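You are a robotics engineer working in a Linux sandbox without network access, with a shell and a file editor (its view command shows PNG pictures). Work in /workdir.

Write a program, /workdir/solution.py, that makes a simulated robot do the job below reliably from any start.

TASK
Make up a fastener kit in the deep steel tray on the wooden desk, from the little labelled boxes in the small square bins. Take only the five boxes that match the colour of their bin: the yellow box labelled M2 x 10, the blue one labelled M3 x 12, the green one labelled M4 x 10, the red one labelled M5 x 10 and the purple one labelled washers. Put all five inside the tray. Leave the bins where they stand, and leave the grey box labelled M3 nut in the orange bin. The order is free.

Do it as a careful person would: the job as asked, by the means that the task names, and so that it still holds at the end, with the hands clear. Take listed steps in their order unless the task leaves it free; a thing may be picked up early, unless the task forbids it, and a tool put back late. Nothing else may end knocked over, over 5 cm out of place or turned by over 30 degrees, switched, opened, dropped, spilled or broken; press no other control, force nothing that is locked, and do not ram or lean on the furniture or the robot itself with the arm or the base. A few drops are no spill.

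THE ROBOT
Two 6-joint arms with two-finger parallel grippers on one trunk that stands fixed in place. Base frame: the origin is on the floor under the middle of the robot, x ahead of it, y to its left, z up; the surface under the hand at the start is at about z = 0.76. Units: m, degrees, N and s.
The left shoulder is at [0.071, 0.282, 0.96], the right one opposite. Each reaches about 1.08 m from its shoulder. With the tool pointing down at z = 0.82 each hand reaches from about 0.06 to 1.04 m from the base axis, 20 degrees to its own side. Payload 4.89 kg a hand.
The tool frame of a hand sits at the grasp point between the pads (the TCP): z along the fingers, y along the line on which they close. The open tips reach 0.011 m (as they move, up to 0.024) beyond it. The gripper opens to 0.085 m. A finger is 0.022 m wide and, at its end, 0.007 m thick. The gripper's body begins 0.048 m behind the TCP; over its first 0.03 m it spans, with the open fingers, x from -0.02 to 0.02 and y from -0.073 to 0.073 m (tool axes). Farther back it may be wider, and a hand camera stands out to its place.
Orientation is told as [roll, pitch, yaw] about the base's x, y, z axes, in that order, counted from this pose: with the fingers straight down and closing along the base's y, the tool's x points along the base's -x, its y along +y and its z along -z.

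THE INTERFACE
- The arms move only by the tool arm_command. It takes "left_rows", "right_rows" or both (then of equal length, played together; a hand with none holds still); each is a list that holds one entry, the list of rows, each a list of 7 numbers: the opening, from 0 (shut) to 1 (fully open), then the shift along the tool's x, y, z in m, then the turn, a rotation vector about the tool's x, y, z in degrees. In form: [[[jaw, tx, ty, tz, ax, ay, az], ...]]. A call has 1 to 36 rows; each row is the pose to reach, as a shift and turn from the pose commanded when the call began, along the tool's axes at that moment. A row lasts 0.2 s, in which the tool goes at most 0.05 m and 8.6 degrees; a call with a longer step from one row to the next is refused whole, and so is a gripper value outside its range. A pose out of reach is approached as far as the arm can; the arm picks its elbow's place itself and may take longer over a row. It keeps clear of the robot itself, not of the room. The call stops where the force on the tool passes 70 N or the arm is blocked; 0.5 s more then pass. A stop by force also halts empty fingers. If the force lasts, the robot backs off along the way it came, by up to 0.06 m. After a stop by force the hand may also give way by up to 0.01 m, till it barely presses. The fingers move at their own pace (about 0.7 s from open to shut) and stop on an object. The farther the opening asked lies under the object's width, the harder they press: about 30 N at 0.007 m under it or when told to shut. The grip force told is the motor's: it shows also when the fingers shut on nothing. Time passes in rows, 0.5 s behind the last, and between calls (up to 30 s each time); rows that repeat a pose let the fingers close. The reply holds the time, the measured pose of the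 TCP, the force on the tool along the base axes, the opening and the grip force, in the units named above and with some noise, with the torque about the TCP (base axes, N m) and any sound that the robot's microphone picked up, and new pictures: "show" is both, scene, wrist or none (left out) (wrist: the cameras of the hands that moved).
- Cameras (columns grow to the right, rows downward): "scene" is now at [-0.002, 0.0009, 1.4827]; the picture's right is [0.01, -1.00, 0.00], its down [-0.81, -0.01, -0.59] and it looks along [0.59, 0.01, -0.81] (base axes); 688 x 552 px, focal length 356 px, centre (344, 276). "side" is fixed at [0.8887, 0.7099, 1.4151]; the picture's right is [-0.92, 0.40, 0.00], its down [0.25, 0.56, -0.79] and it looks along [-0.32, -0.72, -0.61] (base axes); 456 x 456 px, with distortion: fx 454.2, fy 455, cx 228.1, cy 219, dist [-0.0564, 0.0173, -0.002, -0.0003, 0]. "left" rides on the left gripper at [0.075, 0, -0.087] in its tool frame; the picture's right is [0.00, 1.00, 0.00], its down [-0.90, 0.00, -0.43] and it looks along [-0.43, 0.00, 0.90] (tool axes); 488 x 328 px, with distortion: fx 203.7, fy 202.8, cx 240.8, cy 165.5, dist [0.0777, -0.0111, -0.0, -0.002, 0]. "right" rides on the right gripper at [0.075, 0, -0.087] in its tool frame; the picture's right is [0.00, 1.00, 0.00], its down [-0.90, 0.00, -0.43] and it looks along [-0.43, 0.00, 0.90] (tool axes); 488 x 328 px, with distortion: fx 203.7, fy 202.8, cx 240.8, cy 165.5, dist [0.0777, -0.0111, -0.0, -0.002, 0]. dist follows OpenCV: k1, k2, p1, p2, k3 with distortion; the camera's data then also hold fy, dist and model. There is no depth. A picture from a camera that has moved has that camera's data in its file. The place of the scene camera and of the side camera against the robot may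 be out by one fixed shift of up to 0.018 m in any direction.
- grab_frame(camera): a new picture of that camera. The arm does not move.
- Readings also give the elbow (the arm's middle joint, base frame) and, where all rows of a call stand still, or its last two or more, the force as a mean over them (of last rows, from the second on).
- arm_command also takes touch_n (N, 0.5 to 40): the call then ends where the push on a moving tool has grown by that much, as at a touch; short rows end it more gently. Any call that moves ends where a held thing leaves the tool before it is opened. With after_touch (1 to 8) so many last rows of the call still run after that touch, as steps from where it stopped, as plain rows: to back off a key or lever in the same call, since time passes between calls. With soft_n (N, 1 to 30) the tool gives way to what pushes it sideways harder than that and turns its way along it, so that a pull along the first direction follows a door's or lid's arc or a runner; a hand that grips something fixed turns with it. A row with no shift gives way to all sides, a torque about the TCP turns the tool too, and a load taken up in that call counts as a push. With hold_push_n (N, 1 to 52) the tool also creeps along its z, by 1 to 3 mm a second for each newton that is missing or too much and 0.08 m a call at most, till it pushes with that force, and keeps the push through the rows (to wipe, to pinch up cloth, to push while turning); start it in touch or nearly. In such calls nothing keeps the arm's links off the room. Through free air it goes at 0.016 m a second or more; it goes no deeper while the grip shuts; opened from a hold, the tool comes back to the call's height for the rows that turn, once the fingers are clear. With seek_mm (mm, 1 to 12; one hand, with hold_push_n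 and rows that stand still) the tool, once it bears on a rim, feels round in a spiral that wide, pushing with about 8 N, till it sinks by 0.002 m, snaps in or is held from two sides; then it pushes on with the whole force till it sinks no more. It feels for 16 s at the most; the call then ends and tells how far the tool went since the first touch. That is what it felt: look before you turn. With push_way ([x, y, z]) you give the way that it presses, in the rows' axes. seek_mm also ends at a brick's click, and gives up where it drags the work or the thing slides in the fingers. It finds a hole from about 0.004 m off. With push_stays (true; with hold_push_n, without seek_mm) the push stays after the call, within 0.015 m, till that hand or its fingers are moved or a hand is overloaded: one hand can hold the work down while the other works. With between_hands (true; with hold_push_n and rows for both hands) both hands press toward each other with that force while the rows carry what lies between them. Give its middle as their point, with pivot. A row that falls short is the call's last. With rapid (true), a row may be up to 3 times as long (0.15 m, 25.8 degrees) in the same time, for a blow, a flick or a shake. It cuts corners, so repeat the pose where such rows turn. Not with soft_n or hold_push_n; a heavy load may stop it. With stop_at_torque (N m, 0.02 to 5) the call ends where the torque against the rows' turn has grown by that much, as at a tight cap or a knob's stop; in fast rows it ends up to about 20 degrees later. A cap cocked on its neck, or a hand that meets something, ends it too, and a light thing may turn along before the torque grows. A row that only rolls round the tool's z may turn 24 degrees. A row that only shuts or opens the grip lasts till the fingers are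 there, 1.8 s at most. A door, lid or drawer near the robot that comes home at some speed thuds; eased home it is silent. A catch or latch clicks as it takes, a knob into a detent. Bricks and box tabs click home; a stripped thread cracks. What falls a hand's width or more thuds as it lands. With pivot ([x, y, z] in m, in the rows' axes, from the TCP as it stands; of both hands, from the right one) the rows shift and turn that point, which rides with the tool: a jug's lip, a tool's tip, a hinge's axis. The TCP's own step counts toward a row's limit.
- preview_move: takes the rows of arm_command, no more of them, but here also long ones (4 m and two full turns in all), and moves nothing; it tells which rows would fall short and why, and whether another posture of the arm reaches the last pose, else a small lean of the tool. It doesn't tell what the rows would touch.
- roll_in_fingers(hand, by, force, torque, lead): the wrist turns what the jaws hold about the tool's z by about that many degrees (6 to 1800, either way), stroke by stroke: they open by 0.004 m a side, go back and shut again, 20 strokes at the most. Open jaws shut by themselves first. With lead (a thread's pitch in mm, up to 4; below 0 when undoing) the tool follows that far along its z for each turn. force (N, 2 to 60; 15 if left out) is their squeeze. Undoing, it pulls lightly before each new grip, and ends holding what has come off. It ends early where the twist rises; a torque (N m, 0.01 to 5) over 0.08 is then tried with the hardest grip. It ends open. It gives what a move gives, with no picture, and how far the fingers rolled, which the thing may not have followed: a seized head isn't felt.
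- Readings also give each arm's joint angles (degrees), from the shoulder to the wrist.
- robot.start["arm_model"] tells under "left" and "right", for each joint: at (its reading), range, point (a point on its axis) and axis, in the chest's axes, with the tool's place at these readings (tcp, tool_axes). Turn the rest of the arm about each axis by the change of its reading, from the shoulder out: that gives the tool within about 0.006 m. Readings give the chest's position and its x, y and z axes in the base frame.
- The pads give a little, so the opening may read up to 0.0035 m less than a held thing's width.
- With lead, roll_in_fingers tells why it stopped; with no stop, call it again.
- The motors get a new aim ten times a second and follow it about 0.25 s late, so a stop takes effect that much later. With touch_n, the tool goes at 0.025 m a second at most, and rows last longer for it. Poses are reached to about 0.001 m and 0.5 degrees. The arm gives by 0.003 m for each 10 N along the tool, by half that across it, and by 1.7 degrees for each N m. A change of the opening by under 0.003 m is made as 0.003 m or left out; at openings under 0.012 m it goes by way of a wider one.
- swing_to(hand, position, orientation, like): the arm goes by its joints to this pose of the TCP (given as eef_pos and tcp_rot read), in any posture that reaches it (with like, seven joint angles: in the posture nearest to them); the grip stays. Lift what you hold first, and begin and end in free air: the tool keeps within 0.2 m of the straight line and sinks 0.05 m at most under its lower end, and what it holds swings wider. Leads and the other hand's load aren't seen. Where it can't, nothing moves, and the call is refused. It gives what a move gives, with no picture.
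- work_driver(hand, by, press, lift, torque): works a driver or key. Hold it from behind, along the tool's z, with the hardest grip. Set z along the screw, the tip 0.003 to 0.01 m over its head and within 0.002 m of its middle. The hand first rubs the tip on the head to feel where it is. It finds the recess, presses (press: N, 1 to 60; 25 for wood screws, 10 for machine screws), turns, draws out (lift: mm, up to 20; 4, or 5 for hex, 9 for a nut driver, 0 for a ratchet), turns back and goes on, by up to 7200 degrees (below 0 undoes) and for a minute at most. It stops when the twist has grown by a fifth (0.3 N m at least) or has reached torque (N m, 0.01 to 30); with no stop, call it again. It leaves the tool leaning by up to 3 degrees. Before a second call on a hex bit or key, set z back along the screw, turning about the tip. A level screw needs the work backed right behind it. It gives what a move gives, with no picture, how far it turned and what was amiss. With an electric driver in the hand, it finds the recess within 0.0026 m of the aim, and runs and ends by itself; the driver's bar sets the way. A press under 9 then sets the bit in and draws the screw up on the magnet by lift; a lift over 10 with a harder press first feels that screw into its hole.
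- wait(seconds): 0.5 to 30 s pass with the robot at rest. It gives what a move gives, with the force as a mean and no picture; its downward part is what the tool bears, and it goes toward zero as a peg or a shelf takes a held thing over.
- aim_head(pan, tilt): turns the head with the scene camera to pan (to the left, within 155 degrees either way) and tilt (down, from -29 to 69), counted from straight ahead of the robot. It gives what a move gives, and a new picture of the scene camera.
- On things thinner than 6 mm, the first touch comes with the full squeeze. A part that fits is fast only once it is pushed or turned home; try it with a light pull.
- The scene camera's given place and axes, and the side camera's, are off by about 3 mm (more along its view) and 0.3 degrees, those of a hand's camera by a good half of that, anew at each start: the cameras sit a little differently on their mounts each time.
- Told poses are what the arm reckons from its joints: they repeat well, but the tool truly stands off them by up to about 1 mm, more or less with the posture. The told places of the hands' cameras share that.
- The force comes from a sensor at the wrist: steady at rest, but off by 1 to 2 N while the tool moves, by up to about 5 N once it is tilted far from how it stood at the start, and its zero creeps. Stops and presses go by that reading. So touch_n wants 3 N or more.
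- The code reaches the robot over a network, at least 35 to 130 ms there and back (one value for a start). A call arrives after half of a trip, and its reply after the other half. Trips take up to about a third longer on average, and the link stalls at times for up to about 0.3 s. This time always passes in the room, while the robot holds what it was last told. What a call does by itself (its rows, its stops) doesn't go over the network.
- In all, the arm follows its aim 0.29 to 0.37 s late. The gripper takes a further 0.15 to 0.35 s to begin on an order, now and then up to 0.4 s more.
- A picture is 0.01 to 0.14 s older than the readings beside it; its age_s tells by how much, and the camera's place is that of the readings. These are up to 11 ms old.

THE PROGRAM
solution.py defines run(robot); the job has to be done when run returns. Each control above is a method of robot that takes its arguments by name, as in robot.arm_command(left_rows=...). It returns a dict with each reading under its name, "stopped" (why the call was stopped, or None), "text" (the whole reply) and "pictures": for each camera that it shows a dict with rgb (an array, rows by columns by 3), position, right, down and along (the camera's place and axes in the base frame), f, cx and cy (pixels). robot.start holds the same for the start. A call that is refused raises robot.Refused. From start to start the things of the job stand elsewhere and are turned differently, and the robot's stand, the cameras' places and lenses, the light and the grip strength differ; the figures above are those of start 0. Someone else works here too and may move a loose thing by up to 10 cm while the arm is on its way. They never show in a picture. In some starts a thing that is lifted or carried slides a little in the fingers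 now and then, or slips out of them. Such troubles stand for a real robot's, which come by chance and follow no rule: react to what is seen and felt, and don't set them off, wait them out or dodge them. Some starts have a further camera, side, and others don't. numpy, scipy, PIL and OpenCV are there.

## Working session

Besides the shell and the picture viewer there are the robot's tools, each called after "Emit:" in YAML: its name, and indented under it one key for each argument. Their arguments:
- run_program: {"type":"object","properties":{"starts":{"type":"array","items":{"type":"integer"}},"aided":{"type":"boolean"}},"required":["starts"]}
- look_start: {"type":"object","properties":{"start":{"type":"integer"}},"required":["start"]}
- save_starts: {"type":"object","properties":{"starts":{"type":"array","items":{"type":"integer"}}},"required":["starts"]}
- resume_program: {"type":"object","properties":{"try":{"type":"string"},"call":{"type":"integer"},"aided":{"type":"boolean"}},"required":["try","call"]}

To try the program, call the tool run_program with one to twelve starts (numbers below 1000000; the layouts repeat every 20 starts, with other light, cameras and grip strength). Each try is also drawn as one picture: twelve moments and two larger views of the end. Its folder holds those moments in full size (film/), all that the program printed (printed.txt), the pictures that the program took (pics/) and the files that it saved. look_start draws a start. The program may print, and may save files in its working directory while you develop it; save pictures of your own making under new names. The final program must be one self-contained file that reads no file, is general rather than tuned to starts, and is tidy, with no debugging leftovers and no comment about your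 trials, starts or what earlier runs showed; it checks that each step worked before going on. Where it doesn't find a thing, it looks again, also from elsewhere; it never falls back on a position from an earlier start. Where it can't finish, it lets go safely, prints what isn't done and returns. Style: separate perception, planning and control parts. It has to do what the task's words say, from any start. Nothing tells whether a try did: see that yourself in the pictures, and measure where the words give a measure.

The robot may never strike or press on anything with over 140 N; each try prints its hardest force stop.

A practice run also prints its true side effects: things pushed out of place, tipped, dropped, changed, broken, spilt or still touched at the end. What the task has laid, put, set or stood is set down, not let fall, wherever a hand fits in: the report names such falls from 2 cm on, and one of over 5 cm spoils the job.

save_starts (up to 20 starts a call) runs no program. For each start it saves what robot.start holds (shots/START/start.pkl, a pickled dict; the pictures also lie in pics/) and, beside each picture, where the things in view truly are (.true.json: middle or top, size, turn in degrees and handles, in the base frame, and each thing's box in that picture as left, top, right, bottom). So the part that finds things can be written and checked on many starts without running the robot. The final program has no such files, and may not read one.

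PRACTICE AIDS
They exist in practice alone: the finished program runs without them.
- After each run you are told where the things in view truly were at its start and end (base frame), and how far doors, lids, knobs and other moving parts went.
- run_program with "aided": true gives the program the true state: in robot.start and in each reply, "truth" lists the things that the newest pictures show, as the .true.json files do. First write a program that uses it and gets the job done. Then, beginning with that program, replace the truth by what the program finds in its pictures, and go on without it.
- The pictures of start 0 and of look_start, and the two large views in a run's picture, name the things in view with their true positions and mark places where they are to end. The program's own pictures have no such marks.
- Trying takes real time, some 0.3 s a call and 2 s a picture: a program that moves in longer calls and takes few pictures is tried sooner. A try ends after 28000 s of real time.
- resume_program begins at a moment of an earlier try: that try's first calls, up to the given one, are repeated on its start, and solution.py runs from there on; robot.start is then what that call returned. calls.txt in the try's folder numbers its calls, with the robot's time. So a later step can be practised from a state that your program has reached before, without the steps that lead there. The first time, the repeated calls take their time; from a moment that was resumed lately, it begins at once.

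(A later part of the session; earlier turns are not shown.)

```bash
cd /workdir; python3 -c "
import pickle,json,glob
for i in range(20):
    s=pickle.load(open(f'shots/{i}/start.pkl','rb'))
    print('==',i,len(s['pictures']), s['left_eef_pos'],s['right_eef_pos'],s['head pan, tilt'], s['pictures']['scene']['f'],s['pictures']['left']['f'],s['pictures']['left']['rgb'].shape,s['pictures']['scene']['rgb'].shape, 'dist' in s['pictures']['scene'])
    seen={}
    for f in glob.glob(f'shots/{i}/pics/*.true.json'):
        for t in json.load(open(f))['things']:
            if 'size' not in t: print('   NOSIZE',f,t); continue
            seen[(t['name'],tuple(t['centre']))]=t
    print('    boxes',[ (k[1][0],k[1][1],seen[k]['yaw']) for k in sorted(seen) if 'box' in k[0]])
    for k in sorted(seen):
        t=seen[k]
        if 'tank' in k[0]: print('   ',t['name'],t['centre'],t['size'],t['yaw'],t['tilt'],t['foot_top_z'])
"
```

```text
== 0 4 [0.6316, 0.3309, 1.0884] [0.5931, -0.2253, 1.123] [0.6, 53.8] 356.1 203.7 (328, 488, 3) (552, 688, 3) False
    boxes [(0.67, 0.38, -90.0), (0.68, -0.28, -90.0), (0.68, -0.14, -90.0), (0.68, 0.24, -90.0), (0.82, 0.24, -90.0), (0.8, -0.21, -90.0)]
    ultrasonic tank [0.687, 0.081, 0.795] [0.17, 0.12, 0.07] 89.0 0 [0.76, 0.83]
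== 1 4 [0.5263, 0.1945, 1.045] [0.6292, -0.2671, 1.0647] [12.0, 38.5] 357.0 203.7 (328, 488, 3) (552, 688, 3) False
    boxes [(0.67, 0.43, -90.0), (0.68, -0.23, -90.0), (0.68, -0.09, -90.0), (0.68, 0.29, -90.0), (0.82, 0.29, -90.0), (0.8, -0.16, -90.0)]
    ultrasonic tank [0.778, 0.076, 0.795] [0.17, 0.12, 0.07] -79.0 0 [0.76, 0.83]
== 2 4 [0.5263, 0.1927, 1.0553] [0.5681, -0.237, 1.0737] [9.9, 54.5] 278.8 203.7 (328, 488, 3) (552, 688, 3) False
    boxes [(0.67, 0.43, -90.0), (0.68, -0.23, -90.0), (0.68, -0.09, -90.0), (0.68, 0.29, -90.0), (0.82, 0.29, -90.0), (0.8, -0.16, -90.0)]
    ultrasonic tank [0.719, 0.078, 0.795] [0.17, 0.12, 0.07] 177.0 0 [0.76, 0.83]
== 3 4 [0.5129, 0.2272, 1.151] [0.646, -0.3059, 1.1028] [11.1, 49.7] 314.4 203.7 (328, 488, 3) (552, 688, 3) False
    boxes [(0.72, 0.38, -90.0), (0.73, -0.28, -90.0), (0.73, -0.14, -90.0), (0.73, 0.24, -90.0), (0.87, 0.24, -90.0), (0.85, -0.21, -90.0)]
    ultrasonic tank [0.726, 0.087, 0.795] [0.17, 0.12, 0.07] 16.0 0 [0.76, 0.83]
== 4 4 [0.5073, 0.3109, 1.1318] [0.5635, -0.2175, 1.1391] [5.4, 43.4] 272.6 203.7 (328, 488, 3) (552, 688, 3) False
    boxes [(0.72, 0.43, -90.0), (0.73, -0.23, -90.0), (0.73, -0.09, -90.0), (0.73, 0.29, -90.0), (0.87, 0.29, -90.0), (0.85, -0.16, -90.0)]
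    ultrasonic tank [0.738, 0.147, 0.795] [0.17, 0.12, 0.07] 175.0 0 [0.76, 0.83]
== 5 4 [0.5774, 0.272, 1.1498] [0.6878, -0.3327, 1.0502] [-2.8, 38.3] 334.7 203.7 (328, 488, 3) (552, 688, 3) False
   NOSIZE shots/5/pics/000_side.true.json {'name': 'test cradle clamp', 'centre': [0.95, -0.543, 0.847], 'handles': [[0.95, -0.522, 0.875]], 'moves': 'turns', 'axis': [-1.0, 0.0, 0.0], 'pivot': [0.95, -0.56, 0.796], 'now': 105.0, 'shut_open': [0.0, 105.0], 'box': [-12, 115, 0, 143]}
   NOSIZE shots/5/pics/000_scene.true.json {'name': 'test cradle clamp', 'centre': [0.95, -0.543, 0.847], 'handles': [[0.95, -0.522, 0.875]], 'moves': 'turns', 'axis': [-1.0, 0.0, 0.0], 'pivot': [0.95, -0.56, 0.796], 'now': 105.0, 'shut_open': [0.0, 105.0], 'box': [480, 246, 491, 271]}
   NOSIZE shots/5/pics/000_right.true.json {'name': 'test cradle clamp', 'centre': [0.95, -0.543, 0.847], 'handles': [[0.95, -0.522, 0.875]], 'moves': 'turns', 'axis': [-1.0, 0.0, 0.0], 'pivot': [0.95, -0.56, 0.796], 'now': 105.0, 'shut_open': [0.0, 105.0]}
   NOSIZE shots/5/pics/000_left.true.json {'name': 'test cradle clamp', 'centre': [0.95, -0.543, 0.847], 'handles': [[0.95, -0.522, 0.875]], 'moves': 'turns', 'axis': [-1.0, 0.0, 0.0], 'pivot': [0.95, -0.56, 0.796], 'now': 105.0, 'shut_open': [0.0, 105.0]}
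    boxes [(0.67, 0.38, -90.0), (0.68, -0.28, -90.0), (0.68, -0.14, -90.0), (0.68, 0.24, -90.0), (0.82, 0.24, -90.0), (0.8, -0.21, -90.0)]
    ultrasonic tank [0.749, 0.018, 0.795] [0.17, 0.12, 0.07] 72.0 0 [0.76, 0.83]
== 6 4 [0.6321, 0.2839, 1.0805] [0.5134, -0.2238, 1.0953] [7.9, 38.6] 354.0 203.7 (328, 488, 3) (552, 688, 3) False
   NOSIZE shots/6/pics/000_side.true.json {'name': 'iron cord', 'centre': [0.954, 0.177, 0.795], 'corners': [[1.074, 0.115, 0.762], [0.927, 0.397, 0.929], [0.927, 0.397, 0.929], [0.912, -0.017, 0.768]], 'top_z': 0.94, 'box': [13, 310, 230, 437]}
   NOSIZE shots/6/pics/000_scene.true.json {'name': 'iron cord', 'centre': [0.954, 0.177, 0.795], 'corners': [[1.074, 0.115, 0.762], [0.927, 0.397, 0.929], [0.927, 0.397, 0.929], [0.912, -0.017, 0.768]], 'top_z': 0.94, 'box': [265, 228, 396, 288]}
   NOSIZE shots/6/pics/000_right.true.json {'name': 'iron cord', 'centre': [0.954, 0.177, 0.795], 'corners': [[1.074, 0.115, 0.762], [0.927, 0.397, 0.929], [0.927, 0.397, 0.929], [0.912, -0.017, 0.768]], 'top_z': 0.94, 'box': [312, 245, 445, 298]}
   NOSIZE shots/6/pics/000_left.true.json {'name': 'iron cord', 'centre': [0.954, 0.177, 0.795], 'corners': [[1.074, 0.115, 0.762], [0.927, 0.397, 0.929], [0.927, 0.397, 0.929], [0.912, -0.017, 0.768]], 'top_z': 0.94, 'box': [112, 213, 304, 305]}
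    boxes [(0.67, 0.43, -90.0), (0.68, -0.23, -90.0), (0.68, -0.09, -90.0), (0.68, 0.29, -90.0), (0.82, 0.29, -90.0), (0.8, -0.16, -90.0)]
    ultrasonic tank [0.743, 0.103, 0.795] [0.17, 0.12, 0.07] -24.0 0 [0.76, 0.83]
== 7 4 [0.5517, 0.3182, 1.1497] [0.6759, -0.2925, 1.0752] [5.3, 53.0] 308.6 203.7 (328, 488, 3) (552, 688, 3) False
   NOSIZE shots/7/pics/000_side.true.json {'name': 'test cradle clamp', 'centre': [0.95, -0.493, 0.847], 'handles': [[0.95, -0.472, 0.875]], 'moves': 'turns', 'axis': [-1.0, 0.0, 0.0], 'pivot': [0.95, -0.51, 0.796], 'now': 105.0, 'shut_open': [0.0, 105.0]}
   NOSIZE shots/7/pics/000_scene.true.json {'name': 'test cradle clamp', 'centre': [0.95, -0.493, 0.847], 'handles': [[0.95, -0.472, 0.875]], 'moves': 'turns', 'axis': [-1.0, 0.0, 0.0], 'pivot': [0.95, -0.51, 0.796], 'now': 105.0, 'shut_open': [0.0, 105.0], 'box': [511, 164, 521, 194]}
   NOSIZE shots/7/pics/000_right.true.json {'name': 'test cradle clamp', 'centre': [0.95, -0.493, 0.847], 'handles': [[0.95, -0.472, 0.875]], 'moves': 'turns', 'axis': [-1.0, 0.0, 0.0], 'pivot': [0.95, -0.51, 0.796], 'now': 105.0, 'shut_open': [0.0, 105.0]}
   NOSIZE shots/7/pics/000_left.true.json {'name': 'test cradle clamp', 'centre': [0.95, -0.493, 0.847], 'handles': [[0.95, -0.472, 0.875]], 'moves': 'turns', 'axis': [-1.0, 0.0, 0.0], 'pivot': [0.95, -0.51, 0.796], 'now': 105.0, 'shut_open': [0.0, 105.0]}
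    boxes [(0.67, 0.43, -90.0), (0.68, -0.23, -90.0), (0.68, -0.09, -90.0), (0.68, 0.29, -90.0), (0.82, 0.29, -90.0), (0.8, -0.16, -90.0)]
    ultrasonic tank [0.767, 0.123, 0.795] [0.17, 0.12, 0.07] 80.0 0 [0.76, 0.83]
== 8 4 [0.5377, 0.1581, 1.0975] [0.6692, -0.3166, 1.0707] [8.5, 41.3] 337.4 203.7 (328, 488, 3) (552, 688, 3) False
   NOSIZE shots/8/pics/000_side.true.json {'name': 'soldering station power switch', 'centre': [0.96, -0.204, 0.819], 'handles': [[0.956, -0.204, 0.819]], 'moves': 'turns', 'axis': [0.0, 1.0, 0.0], 'pivot': [0.963, -0.204, 0.82], 'now': -12.0, 'shut_open': [-12.0, 12.0], 'box': [14, 260, 22, 270]}
   NOSIZE shots/8/pics/000_scene.true.json {'name': 'soldering station power switch', 'centre': [0.96, -0.204, 0.819], 'handles': [[0.956, -0.204, 0.819]], 'moves': 'turns', 'axis': [0.0, 1.0, 0.0], 'pivot': [0.963, -0.204, 0.82], 'now': -12.0, 'shut_open': [-12.0, 12.0]}
   NOSIZE shots/8/pics/000_right.true.json {'name': 'soldering station power switch', 'centre': [0.96, -0.204, 0.819], 'handles': [[0.956, -0.204, 0.819]], 'moves': 'turns', 'axis': [0.0, 1.0, 0.0], 'pivot': [0.963, -0.204, 0.82], 'now': -12.0, 'shut_open': [-12.0, 12.0], 'box': [286, 243, 295, 252]}
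   NOSIZE shots/8/pics/000_left.true.json {'name': 'soldering station power switch', 'centre': [0.96, -0.204, 0.819], 'handles': [[0.956, -0.204, 0.819]], 'moves': 'turns', 'axis': [0.0, 1.0, 0.0], 'pivot': [0.963, -0.204, 0.82], 'now': -12.0, 'shut_open': [-12.0, 12.0]}
    boxes [(0.67, 0.33, -90.0), (0.68, -0.33, -90.0), (0.68, -0.19, -90.0), (0.68, 0.19, -90.0), (0.82, 0.19, -90.0), (0.8, -0.26, -90.0)]
    ultrasonic tank [0.787, 0.035, 0.795] [0.17, 0.12, 0.07] -175.0 0 [0.76, 0.83]
== 9 4 [0.5226, 0.2035, 1.1143] [0.5678, -0.3644, 1.1364] [4.2, 38.0] 265.0 203.7 (328, 488, 3) (552, 688, 3) False
    boxes [(0.67, 0.33, -90.0), (0.68, -0.33, -90.0), (0.68, -0.19, -90.0), (0.68, 0.19, -90.0), (0.82, 0.19, -90.0), (0.8, -0.26, -90.0)]
    ultrasonic tank [0.77, -0.003, 0.795] [0.17, 0.12, 0.07] 121.0 0 [0.76, 0.83]
== 10 4 [0.5828, 0.218, 1.0594] [0.5621, -0.1942, 1.1444] [11.3, 55.6] 258.6 203.7 (328, 488, 3) (552, 688, 3) False
    boxes [(0.67, 0.38, -90.0), (0.68, -0.28, -90.0), (0.68, -0.14, -90.0), (0.68, 0.24, -90.0), (0.82, 0.24, -90.0), (0.8, -0.21, -90.0)]
    ultrasonic tank [0.697, 0.063, 0.795] [0.17, 0.12, 0.07] -53.0 0 [0.76, 0.83]
== 11 4 [0.5367, 0.1619, 1.1247] [0.6081, -0.2964, 1.1048] [8.3, 56.9] 276.4 203.7 (328, 488, 3) (552, 688, 3) False
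    boxes [(0.67, 0.33, -90.0), (0.68, -0.33, -90.0), (0.68, -0.19, -90.0), (0.68, 0.19, -90.0), (0.82, 0.19, -90.0), (0.8, -0.26, -90.0)]
    ultrasonic tank [0.738, -0.029, 0.795] [0.17, 0.12, 0.07] -176.0 0 [0.76, 0.83]
== 12 4 [0.5292, 0.1838, 1.1026] [0.5546, -0.2941, 1.0431] [-1.4, 43.9] 269.2 203.7 (328, 488, 3) (552, 688, 3) False
    boxes [(0.67, 0.33, -90.0), (0.68, -0.33, -90.0), (0.68, -0.19, -90.0), (0.68, 0.19, -90.0), (0.82, 0.19, -90.0), (0.8, -0.26, -90.0)]
    ultrasonic tank [0.741, 0.024, 0.795] [0.17, 0.12, 0.07] 132.0 0 [0.76, 0.83]
== 13 4 [0.5348, 0.1698, 1.0787] [0.6433, -0.2769, 1.0661] [9.0, 50.8] 288.5 203.7 (328, 488, 3) (552, 688, 3) False
   NOSIZE shots/13/pics/000_side.true.json {'name': 'soldering station power switch', 'centre': [0.96, -0.154, 0.819], 'handles': [[0.956, -0.154, 0.819]], 'moves': 'turns', 'axis': [0.0, 1.0, 0.0], 'pivot': [0.963, -0.154, 0.82], 'now': -12.0, 'shut_open': [-12.0, 12.0]}
   NOSIZE shots/13/pics/000_scene.true.json {'name': 'soldering station power switch', 'centre': [0.96, -0.154, 0.819], 'handles': [[0.956, -0.154, 0.819]], 'moves': 'turns', 'axis': [0.0, 1.0, 0.0], 'pivot': [0.963, -0.154, 0.82], 'now': -12.0, 'shut_open': [-12.0, 12.0]}
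   NOSIZE shots/13/pics/000_right.true.json {'name': 'soldering station power switch', 'centre': [0.96, -0.154, 0.819], 'handles': [[0.956, -0.154, 0.819]], 'moves': 'turns', 'axis': [0.0, 1.0, 0.0], 'pivot': [0.963, -0.154, 0.82], 'now': -12.0, 'shut_open': [-12.0, 12.0], 'box': [291, 252, 300, 262]}
   NOSIZE shots/13/pics/000_left.true.json {'name': 'soldering station power switch', 'centre': [0.96, -0.154, 0.819], 'handles': [[0.956, -0.154, 0.819]], 'moves': 'turns', 'axis': [0.0, 1.0, 0.0], 'pivot': [0.963, -0.154, 0.82], 'now': -12.0, 'shut_open': [-12.0, 12.0]}
    boxes [(0.67, 0.38, -90.0), (0.68, -0.28, -90.0), (0.68, -0.14, -90.0), (0.68, 0.24, -90.0), (0.82, 0.24, -90.0), (0.8, -0.21, -90.0)]
    ultrasonic tank [0.754, 0.067, 0.795] [0.17, 0.12, 0.07] 73.0 0 [0.76, 0.83]
== 14 4 [0.5136, 0.2243, 1.0415] [0.5268, -0.2775, 1.0587] [14.9, 35.7] 282.2 203.7 (328, 488, 3) (552, 688, 3) False
    boxes [(0.67, 0.38, -90.0), (0.68, -0.28, -90.0), (0.68, -0.14, -90.0), (0.68, 0.24, -90.0), (0.82, 0.24, -90.0), (0.8, -0.21, -90.0)]
    ultrasonic tank [0.773, 0.008, 0.795] [0.17, 0.12, 0.07] 25.0 0 [0.76, 0.83]
== 15 4 [0.5359, 0.1641, 1.122] [0.5074, -0.2382, 1.0458] [4.6, 53.4] 327.3 203.7 (328, 488, 3) (552, 688, 3) False
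    boxes [(0.62, 0.38, -90.0), (0.63, -0.28, -90.0), (0.63, -0.14, -90.0), (0.63, 0.24, -90.0), (0.77, 0.24, -90.0), (0.75, -0.21, -90.0)]
    ultrasonic tank [0.646, 0.013, 0.795] [0.17, 0.12, 0.07] -147.0 0 [0.76, 0.83]
== 16 4 [0.5762, 0.2639, 1.1095] [0.6265, -0.3563, 1.0751] [-3.0, 54.6] 324.5 203.7 (328, 488, 3) (552, 688, 3) False
    boxes [(0.62, 0.38, -90.0), (0.63, -0.28, -90.0), (0.63, -0.14, -90.0), (0.63, 0.24, -90.0), (0.77, 0.24, -90.0), (0.75, -0.21, -90.0)]
    ultrasonic tank [0.714, 0.031, 0.795] [0.17, 0.12, 0.07] 79.0 0 [0.76, 0.83]
== 17 4 [0.6324, 0.2271, 1.0554] [0.478, -0.2924, 1.083] [-2.4, 48.3] 327.0 203.7 (328, 488, 3) (552, 688, 3) False
    boxes [(0.67, 0.33, -90.0), (0.68, -0.33, -90.0), (0.68, -0.19, -90.0), (0.68, 0.19, -90.0), (0.82, 0.19, -90.0), (0.8, -0.26, -90.0)]
    ultrasonic tank [0.76, -0.002, 0.795] [0.17, 0.12, 0.07] 161.0 0 [0.76, 0.83]
== 18 4 [0.5031, 0.247, 1.1108] [0.6141, -0.2339, 1.0568] [11.3, 50.7] 319.4 203.7 (328, 488, 3) (552, 688, 3) False
   NOSIZE shots/18/pics/000_side.true.json {'name': 'soldering station power switch', 'centre': [0.96, -0.104, 0.819], 'handles': [[0.956, -0.104, 0.819]], 'moves': 'turns', 'axis': [0.0, 1.0, 0.0], 'pivot': [0.963, -0.104, 0.82], 'now': -12.0, 'shut_open': [-12.0, 12.0], 'box': [323, 391, 334, 410]}
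   NOSIZE shots/18/pics/000_scene.true.json {'name': 'soldering station power switch', 'centre': [0.96, -0.104, 0.819], 'handles': [[0.956, -0.104, 0.819]], 'moves': 'turns', 'axis': [0.0, 1.0, 0.0], 'pivot': [0.963, -0.104, 0.82], 'now': -12.0, 'shut_open': [-12.0, 12.0]}
   NOSIZE shots/18/pics/000_right.true.json {'name': 'soldering station power switch', 'centre': [0.96, -0.104, 0.819], 'handles': [[0.956, -0.104, 0.819]], 'moves': 'turns', 'axis': [0.0, 1.0, 0.0], 'pivot': [0.963, -0.104, 0.82], 'now': -12.0, 'shut_open': [-12.0, 12.0], 'box': [294, 265, 302, 276]}
   NOSIZE shots/18/pics/000_left.true.json {'name': 'soldering station power switch', 'centre': [0.96, -0.104, 0.819], 'handles': [[0.956, -0.104, 0.819]], 'moves': 'turns', 'axis': [0.0, 1.0, 0.0], 'pivot': [0.963, -0.104, 0.82], 'now': -12.0, 'shut_open': [-12.0, 12.0]}
    boxes [(0.67, 0.43, -90.0), (0.68, -0.23, -90.0), (0.68, -0.09, -90.0), (0.68, 0.29, -90.0), (0.82, 0.29, -90.0), (0.8, -0.16, -90.0)]
    ultrasonic tank [0.764, 0.112, 0.795] [0.17, 0.12, 0.07] -95.0 0 [0.76, 0.83]
== 19 4 [0.5457, 0.2825, 1.1106] [0.5629, -0.2744, 1.1013] [-5.1, 52.4] 316.3 203.7 (328, 488, 3) (552, 688, 3) False
    boxes [(0.72, 0.38, -90.0), (0.73, -0.28, -90.0), (0.73, -0.14, -90.0), (0.73, 0.24, -90.0), (0.87, 0.24, -90.0), (0.85, -0.21, -90.0)]
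    ultrasonic tank [0.749, 0.071, 0.795] [0.17, 0.12, 0.07] 159.0 0 [0.76, 0.83]
```

```bash
cd /workdir; python3 -c "
import pickle,cv2,numpy as np
ims=[]
for i in range(20):
    s=pickle.load(open(f'shots/{i}/start.pkl','rb'))
    im=s['pictures']['scene']['rgb'][...,::-1].copy()
    im=cv2.resize(im,(480,385),interpolation=cv2.INTER_AREA)
    cv2.putText(im,str(i),(5,25),0,1,(0,255,255),2)
    ims.append(im)
cv2.imwrite('pics/m_scene_a.png',np.vstack([np.hstack(ims[r*4:r*4+4]) for r in range(3)]))
cv2.imwrite('pics/m_scene_b.png',np.vstack([np.hstack(ims[r*4:r*4+4]) for r in range(3,5)]))
s=pickle.load(open(f'shots/0/start.pkl','rb'))
cv2.imwrite('pics/s0.png',np.vstack([cv2.resize(s['pictures'][c]['rgb'][...,::-1],None,fx=2.5,fy=2.5,interpolation=cv2.INTER_CUBIC) for c in ('left','right')]))
"
```

```text
(no output)
```

View /workdir/pics/m_scene_a.png

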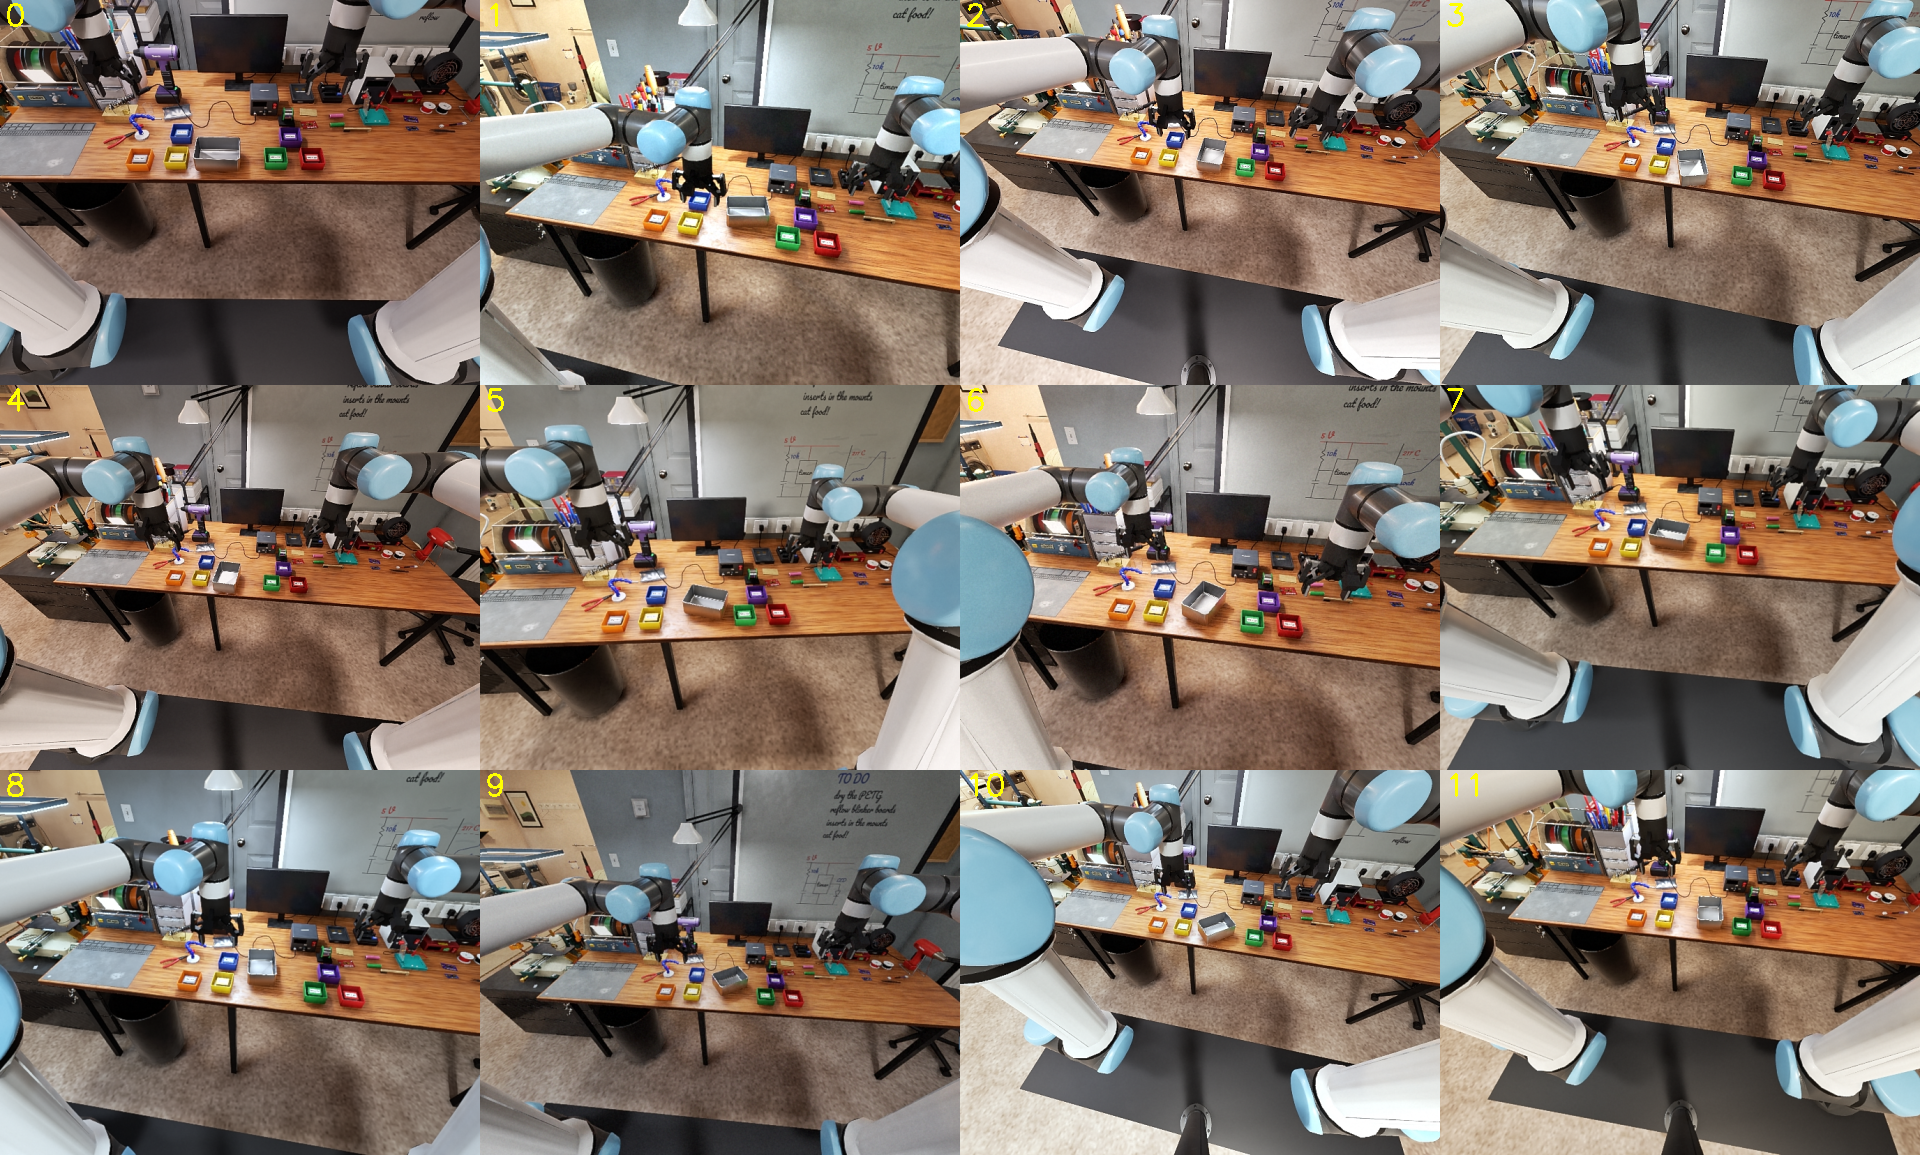

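View /workdir/pics/s0.png

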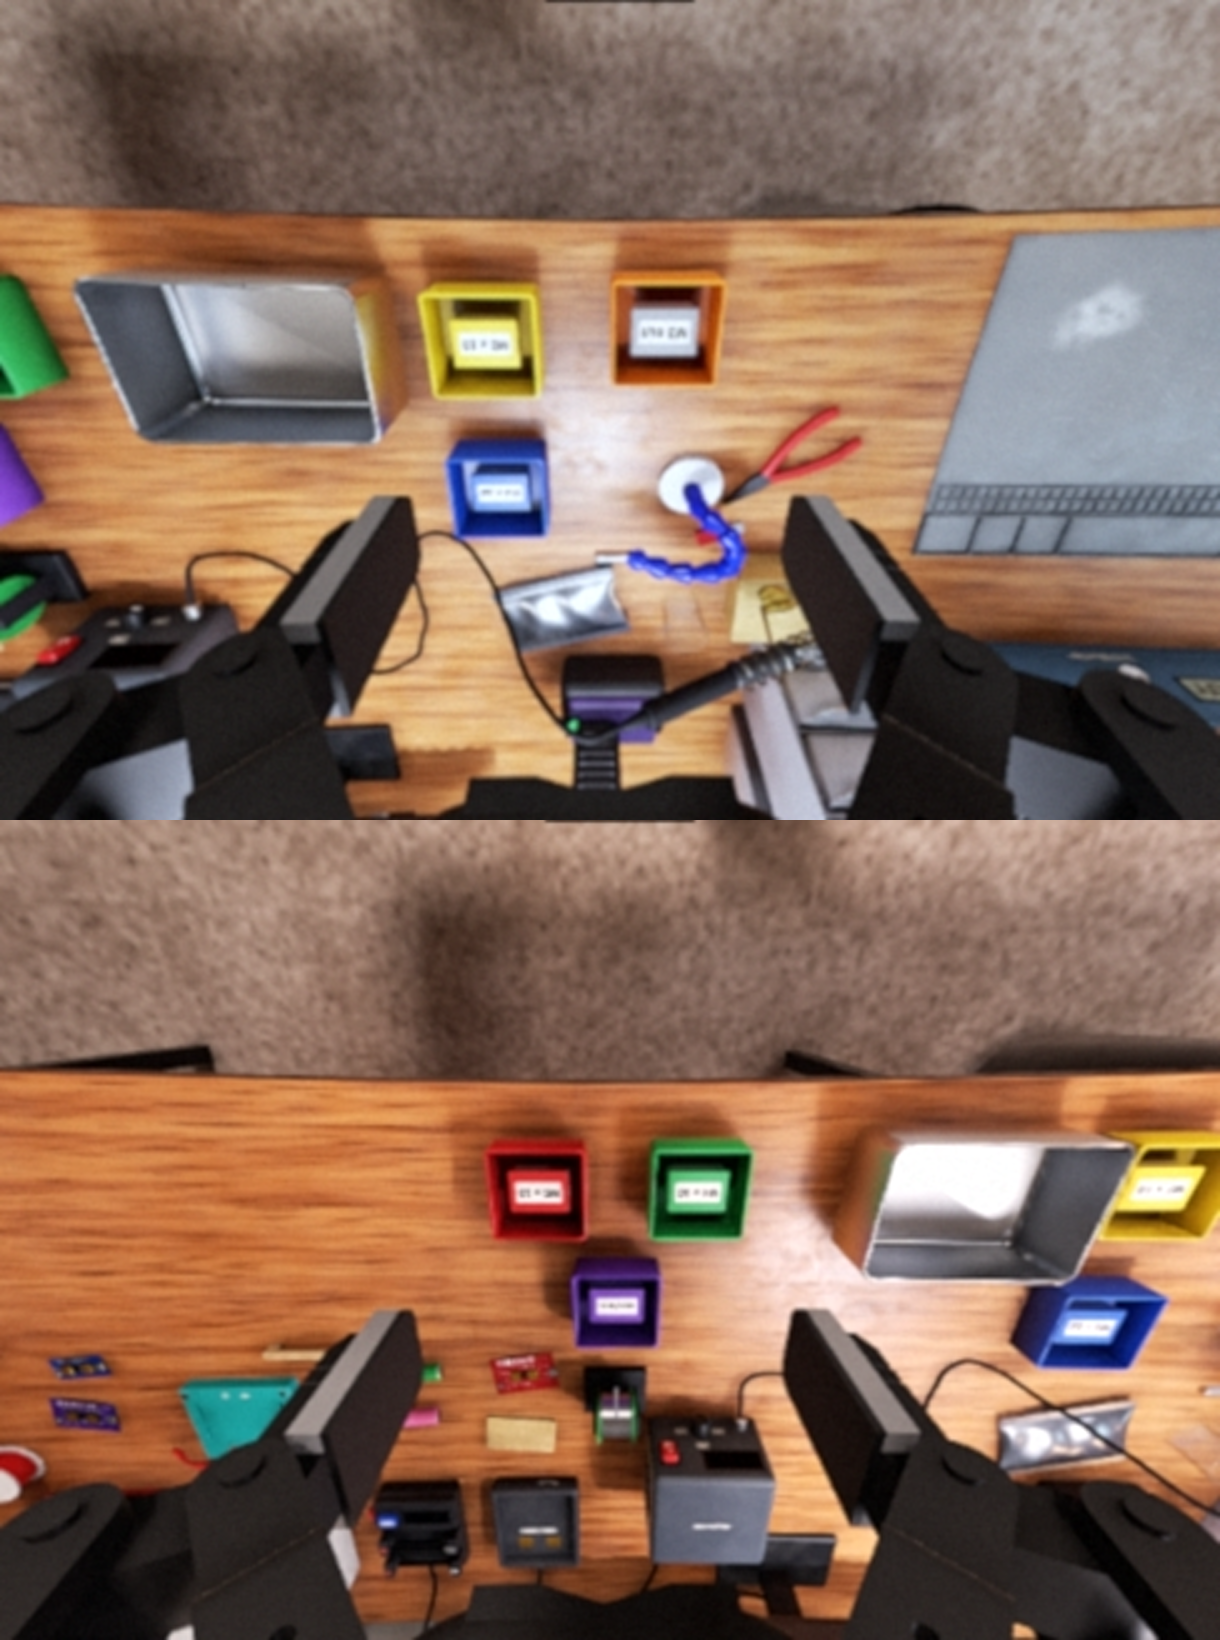

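```bash
mkdir -p /workdir/dev && cd /workdir && cat > dev/base.py <<'EOF'
import numpy as np, pickle, math
from scipy.spatial.transform import Rotation as Rot
R0=np.diag([-1.,1.,-1.])
def tool_R(yaw,roll=0,pitch=0):
    return Rot.from_euler('xyz',[roll,pitch,yaw],degrees=True).as_matrix()@R0
class Ctl:
    def __init__(s,robot):
        s.r=robot; s.last=robot.start; s.jaw={'left':1.,'right':1.}; s.log=[]
    def pose(s,h):
        r=s.last[h+'_tcp_rot']; return np.array(s.last[h+'_eef_pos']),tool_R(r[2],r[0],r[1])
    def move(s,h,p=None,R=None,w=None,step=0.04,astep=8,show=None,hold=0,tag='',**kw):
        p0,Ra=s.pose(h)
        p=p0 if p is None else np.array(p,float); R=Ra if R is None else R
        if w is not None: s.jaw[h]=min(1,w/0.085)
        d=Ra.T@(p-p0); rv=Rot.from_matrix(Ra.T@R).as_rotvec(degrees=True)
        n=max(1,int(math.ceil(max(np.linalg.norm(d)/step,np.linalg.norm(rv)/astep))))
        rows=[[s.jaw[h],*map(float,d*(i+1)/n),*map(float,rv*(i+1)/n)] for i in range(n)]
        rows+=[rows[-1]]*hold
        a={h+'_rows':[rows]}
        if show: a['show']=show
        s.last=s.r.arm_command(**a,**kw)
        L=s.last
        print(tag,h,'t',L['time_s'],'goal',np.round(p,4),'at',L[h+'_eef_pos'],L[h+'_tcp_rot'],'w',L[h+'_width'],'gf',L[h+'_gripper_force'],'F',L[h+'_wrist_force'],'stop',L['stopped'])
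        if show: s.log.append((tag,dict(L)))
        return L
    def truth(s,name):
        return [t for t in s.last['truth'] if t['name']==name]
    def save(s): pickle.dump(s.log,open('log.pkl','wb'))
EOF
cat dev/base.py > solution.py; cat >> solution.py <<'EOF'
def run(robot):
    c=Ctl(robot)
    print(robot.start['truth'][:2])
    T=np.array(c.truth('ultrasonic tank')[0]['centre']); ty=c.truth('ultrasonic tank')[0]['yaw']
    B=np.array([0.68,0.24,0.776])
    h='left'
    c.move(h,[B[0],B[1],0.95],tool_R(0),show='wrist',tag='y0_95')
    c.move(h,[B[0],B[1],0.88],tool_R(0),show='wrist',tag='y0_88')
    c.move(h,[B[0],B[1],0.88],tool_R(90),w=0.054,show='wrist',tag='y90_88')
    c.move(h,[B[0],B[1],0.84],tool_R(90),show='both',tag='y90_84')
    L=c.move(h,[B[0],B[1],0.793],tool_R(90),show='both',tag='y90_down',touch_n=5)
    print(L['text'])
    c.move(h,w=0.03,hold=3,show='wrist',tag='grip')
    print(c.last['text'])
    c.move(h,[B[0],B[1],0.89],tool_R(90),show='wrist',tag='lift')
    c.move(h,[T[0]+0.05,T[1],0.95],tool_R(0),show='both',tag='tray95')
    c.move(h,[T[0],T[1],0.90],tool_R(0),show='wrist',tag='tray90')
    c.move(h,[T[0],T[1],0.86],tool_R(ty-90),show='wrist',tag='tray86')
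    c.move(h,[T[0],T[1],0.81],tool_R(ty-90),show='wrist',tag='tray81')
    c.move(h,[T[0],T[1],0.78],tool_R(ty-90),show='both',tag='traydown',touch_n=4,step=0.003)
    print(c.last['text'])
    print(c.truth('screw box'),c.truth('ultrasonic tank'))
    c.move(h,w=0.046,hold=3,show='wrist',tag='open')
    c.move(h,[T[0],T[1],0.9],show='wrist',tag='up')
    print(c.truth('screw box'),c.truth('ultrasonic tank'))
    c.move(h,[T[0]+0.02,T[1],0.92],w=0.085,show='wrist',tag='up2')
    # clearance probes along the long axis and the short axis
    for w,z in ((0.046,0.796),(0.038,0.796),(0.038,0.81)):
        t=c.truth('ultrasonic tank')[0]; T=np.array(t['centre']); ty=t['yaw']
        u=np.array([math.cos(math.radians(ty)),math.sin(math.radians(ty)),0]); v=np.array([-u[1],u[0],0])
        base=np.array([T[0],T[1],0])+v*0.04*(-1)
        c.move(h,base+[0,0,0.88],tool_R(ty-90),w=w)
        c.move(h,base+[0,0,z],touch_n=5)
        c.move(h,base+[0,0,z]-u*0.045,touch_n=8,step=0.004,tag='probe')
        p=c.pose(h)[0]
        c.move(h,base+[0,0,z],step=0.01)
        c.move(h,base+[0,0,0.9],show='wrist',tag='after probe')
        t2=c.truth('ultrasonic tank')[0]
        print('PROBE',w,z,t,t2,'rel',(p-np.array(t2['centre']))@u,(p-np.array(t2['centre']))@v)
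    c.save()
EOF
```

```text
(no output)
```

Emit:
run_program:
  starts: [0]
  aided: true

```text
start 0: the program ran to its end; ended at 61 s after 30 calls; force stops 0; side effects: none; picture: runs/002_start0/film.png
truly, at the start (base frame, m): screw box middle [0.68, 0.24, 0.776], turned -90.0 degrees; ultrasonic tank middle [0.687, 0.081, 0.795], turned 89.0 degrees; screw box middle [0.82, 0.24, 0.776], turned -90.0 degrees; screw box middle [0.68, -0.14, 0.776], turned -90.0 degrees; screw box middle [0.68, -0.28, 0.776], turned -90.0 degrees; washer box middle [0.8, -0.21, 0.776], turned -90.0 degrees; nut box middle [0.67, 0.38, 0.776], turned -90.0 degrees; printed bin middle [0.67, 0.38, 0.78], turned -90.0 degrees; printed bin middle [0.68, 0.24, 0.78], turned -90.0 degrees; printed bin middle [0.68, -0.28, 0.78], turned -90.0 degrees; printed bin middle [0.68, -0.14, 0.78], turned -90.0 degrees; gooseneck holder middle [0.843, 0.389, 0.801], turned -90.0 degrees; printed bin middle [0.82, 0.24, 0.78], turned -90.0 degrees; soldering iron middle [0.941, 0.463, 0.869], turned -6.0 degrees; needle-nose pliers middle [0.806, 0.498, 0.765], turned -140.0 degrees; printed bin middle [0.8, -0.21, 0.78], turned -90.0 degrees
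truly, at the end (base frame, m): screw box middle [0.68, 0.242, 0.776], turned -90.0 degrees; ultrasonic tank middle [0.691, 0.044, 0.795], turned 85.0 degrees; screw box middle [0.82, 0.24, 0.776], turned -90.0 degrees; screw box middle [0.68, -0.14, 0.776], turned -90.0 degrees; screw box middle [0.68, -0.28, 0.776], turned -90.0 degrees; washer box middle [0.8, -0.21, 0.776], turned -90.0 degrees; nut box middle [0.67, 0.38, 0.776], turned -90.0 degrees; printed bin middle [0.68, -0.14, 0.78], turned -90.0 degrees; printed bin middle [0.68, 0.24, 0.78], turned -90.0 degrees; printed bin middle [0.82, 0.24, 0.78], turned -90.0 degrees; iron cord middle [0.954, 0.127, 0.795]; printed bin middle [0.8, -0.21, 0.78], turned -90.0 degrees; soldering station heat dial middle [0.956, -0.116, 0.788], turned to 0.0 degrees (shut 0.0, open 180.0); soldering station power switch middle [0.96, -0.154, 0.819], turned to -12.0 degrees (shut -12.0, open 12.0); solder reel middle [0.912, -0.21, 0.796], turned -90.0 degrees; soldering station middle [1.023, -0.11, 0.805], turned -90.0 degrees
truly, parts that move: soldering station heat dial turns from 0 (shut) to 180 (open) degrees: 0 at the start, 0 to 0 on the way, 0 at the end; soldering station power switch turns from -12 (shut) to 12 (open) degrees: -12 at the start, -12 to -12 on the way, -12 at the end
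 0.0803 0.9   ] at [0.7275, 0.0801, 0.8999] [0.0, 0.1, -0.9] w 0.0461 gf 0.0 F [0.4, 0.0, -0.6] stop None
PROBE 0.046 0.796 {'name': 'ultrasonic tank', 'centre': [0.687, 0.081, 0.795], 'size': [0.17, 0.12, 0.07], 'yaw': 89.0, 'tilt': 0, 'foot_top_z': [0.76, 0.83]} {'name': 'ultrasonic tank', 'centre': [0.689, 0.063, 0.795], 'size': [0.17, 0.12, 0.07], 'yaw': 87.0, 'tilt': 0, 'foot_top_z': [0.76, 0.83]} rel -0.02644838825991498 -0.03756730970475252
 left t 40.0 goal [0.7289 0.0609 0.88  ] at [0.7288, 0.0613, 0.8804] [-0.1, 0.1, -3.3] w 0.0382 gf 0.0 F [-0.3, 0.9, -0.1] stop None
 left t 44.0 goal [0.7289 0.0609 0.796 ] at [0.7295, 0.0608, 0.7958] [-0.1, 0.1, -3.3] w 0.0382 gf 0.1 F [-0.3, 0.5, 0.0] stop None
probe left t 47.2 goal [0.7266 0.016  0.796 ] at [0.7264, 0.0158, 0.7963] [-0.2, 0.2, -3.4] w 0.0382 gf 0.0 F [0.6, 1.6, 0.5] stop None
 left t 48.9 goal [0.7289 0.0609 0.796 ] at [0.7293, 0.0613, 0.7963] [-0.1, 0.1, -3.3] w 0.0382 gf 0.0 F [-0.7, 0.3, 0.2] stop None
after probe left t 50.3 goal [0.7289 0.0609 0.9   ] at [0.7284, 0.0602, 0.8997] [-0.1, 0.1, -3.3] w 0.0382 gf 0.0 F [-0.3, 0.5, -0.9] stop None
PROBE 0.038 0.796 {'name': 'ultrasonic tank', 'centre': [0.689, 0.063, 0.795], 'size': [0.17, 0.12, 0.07], 'yaw': 87.0, 'tilt': 0, 'foot_top_z': [0.76, 0.83]} {'name': 'ultrasonic tank', 'centre': [0.69, 0.047, 0.795], 'size': [0.17, 0.12, 0.07], 'yaw': 85.0, 'tilt': 0, 'foot_top_z': [0.76, 0.83]} rel -0.029252212677099536 -0.03798299689984644
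 left t 51.2 goal [0.7298 0.0435 0.88  ] at [0.7302, 0.0443, 0.8798] [0.0, 0.2, -4.8] w 0.0382 gf 0.0 F [-0.5, 0.2, 0.0] stop None
 left t 54.8 goal [0.7298 0.0435 0.81  ] at [0.7299, 0.0438, 0.8104] [0.0, 0.1, -4.8] w 0.0382 gf 0.0 F [-0.2, -0.1, 0.2] stop None
probe left t 57.9 goal [ 0.7259 -0.0013  0.81  ] at [0.7258, -0.0009, 0.811] [-0.3, 0.1, -4.9] w 0.0374 gf 0.0 F [-0.3, 2.6, 3.7] stop None
 left t 59.6 goal [0.7298 0.0435 0.81  ] at [0.7295, 0.0426, 0.8092] [-0.1, 0.1, -4.8] w 0.0382 gf 0.0 F [0.3, -0.5, -0.3] stop None
after probe left t 61.0 goal [0.7298 0.0435 0.9   ] at [0.7301, 0.0434, 0.8996] [-0.1, 0.1, -4.8] w 0.0382 gf 0.0 F [-0.5, 0.2, -0.6] stop None
PROBE 0.038 0.81 {'name': 'ultrasonic tank', 'centre': [0.69, 0.047, 0.795], 'size': [0.17, 0.12, 0.07], 'yaw': 85.0, 'tilt': 0, 'foot_top_z': [0.76, 0.83]} {'name': 'ultrasonic tank', 'centre': [0.691, 0.044, 0.795], 'size': [0.17, 0.12, 0.07], 'yaw': 85.0, 'tilt': 0, 'foot_top_z': [0.76, 0.83]} rel -0.041696122096700865 -0.03858086834296265
```

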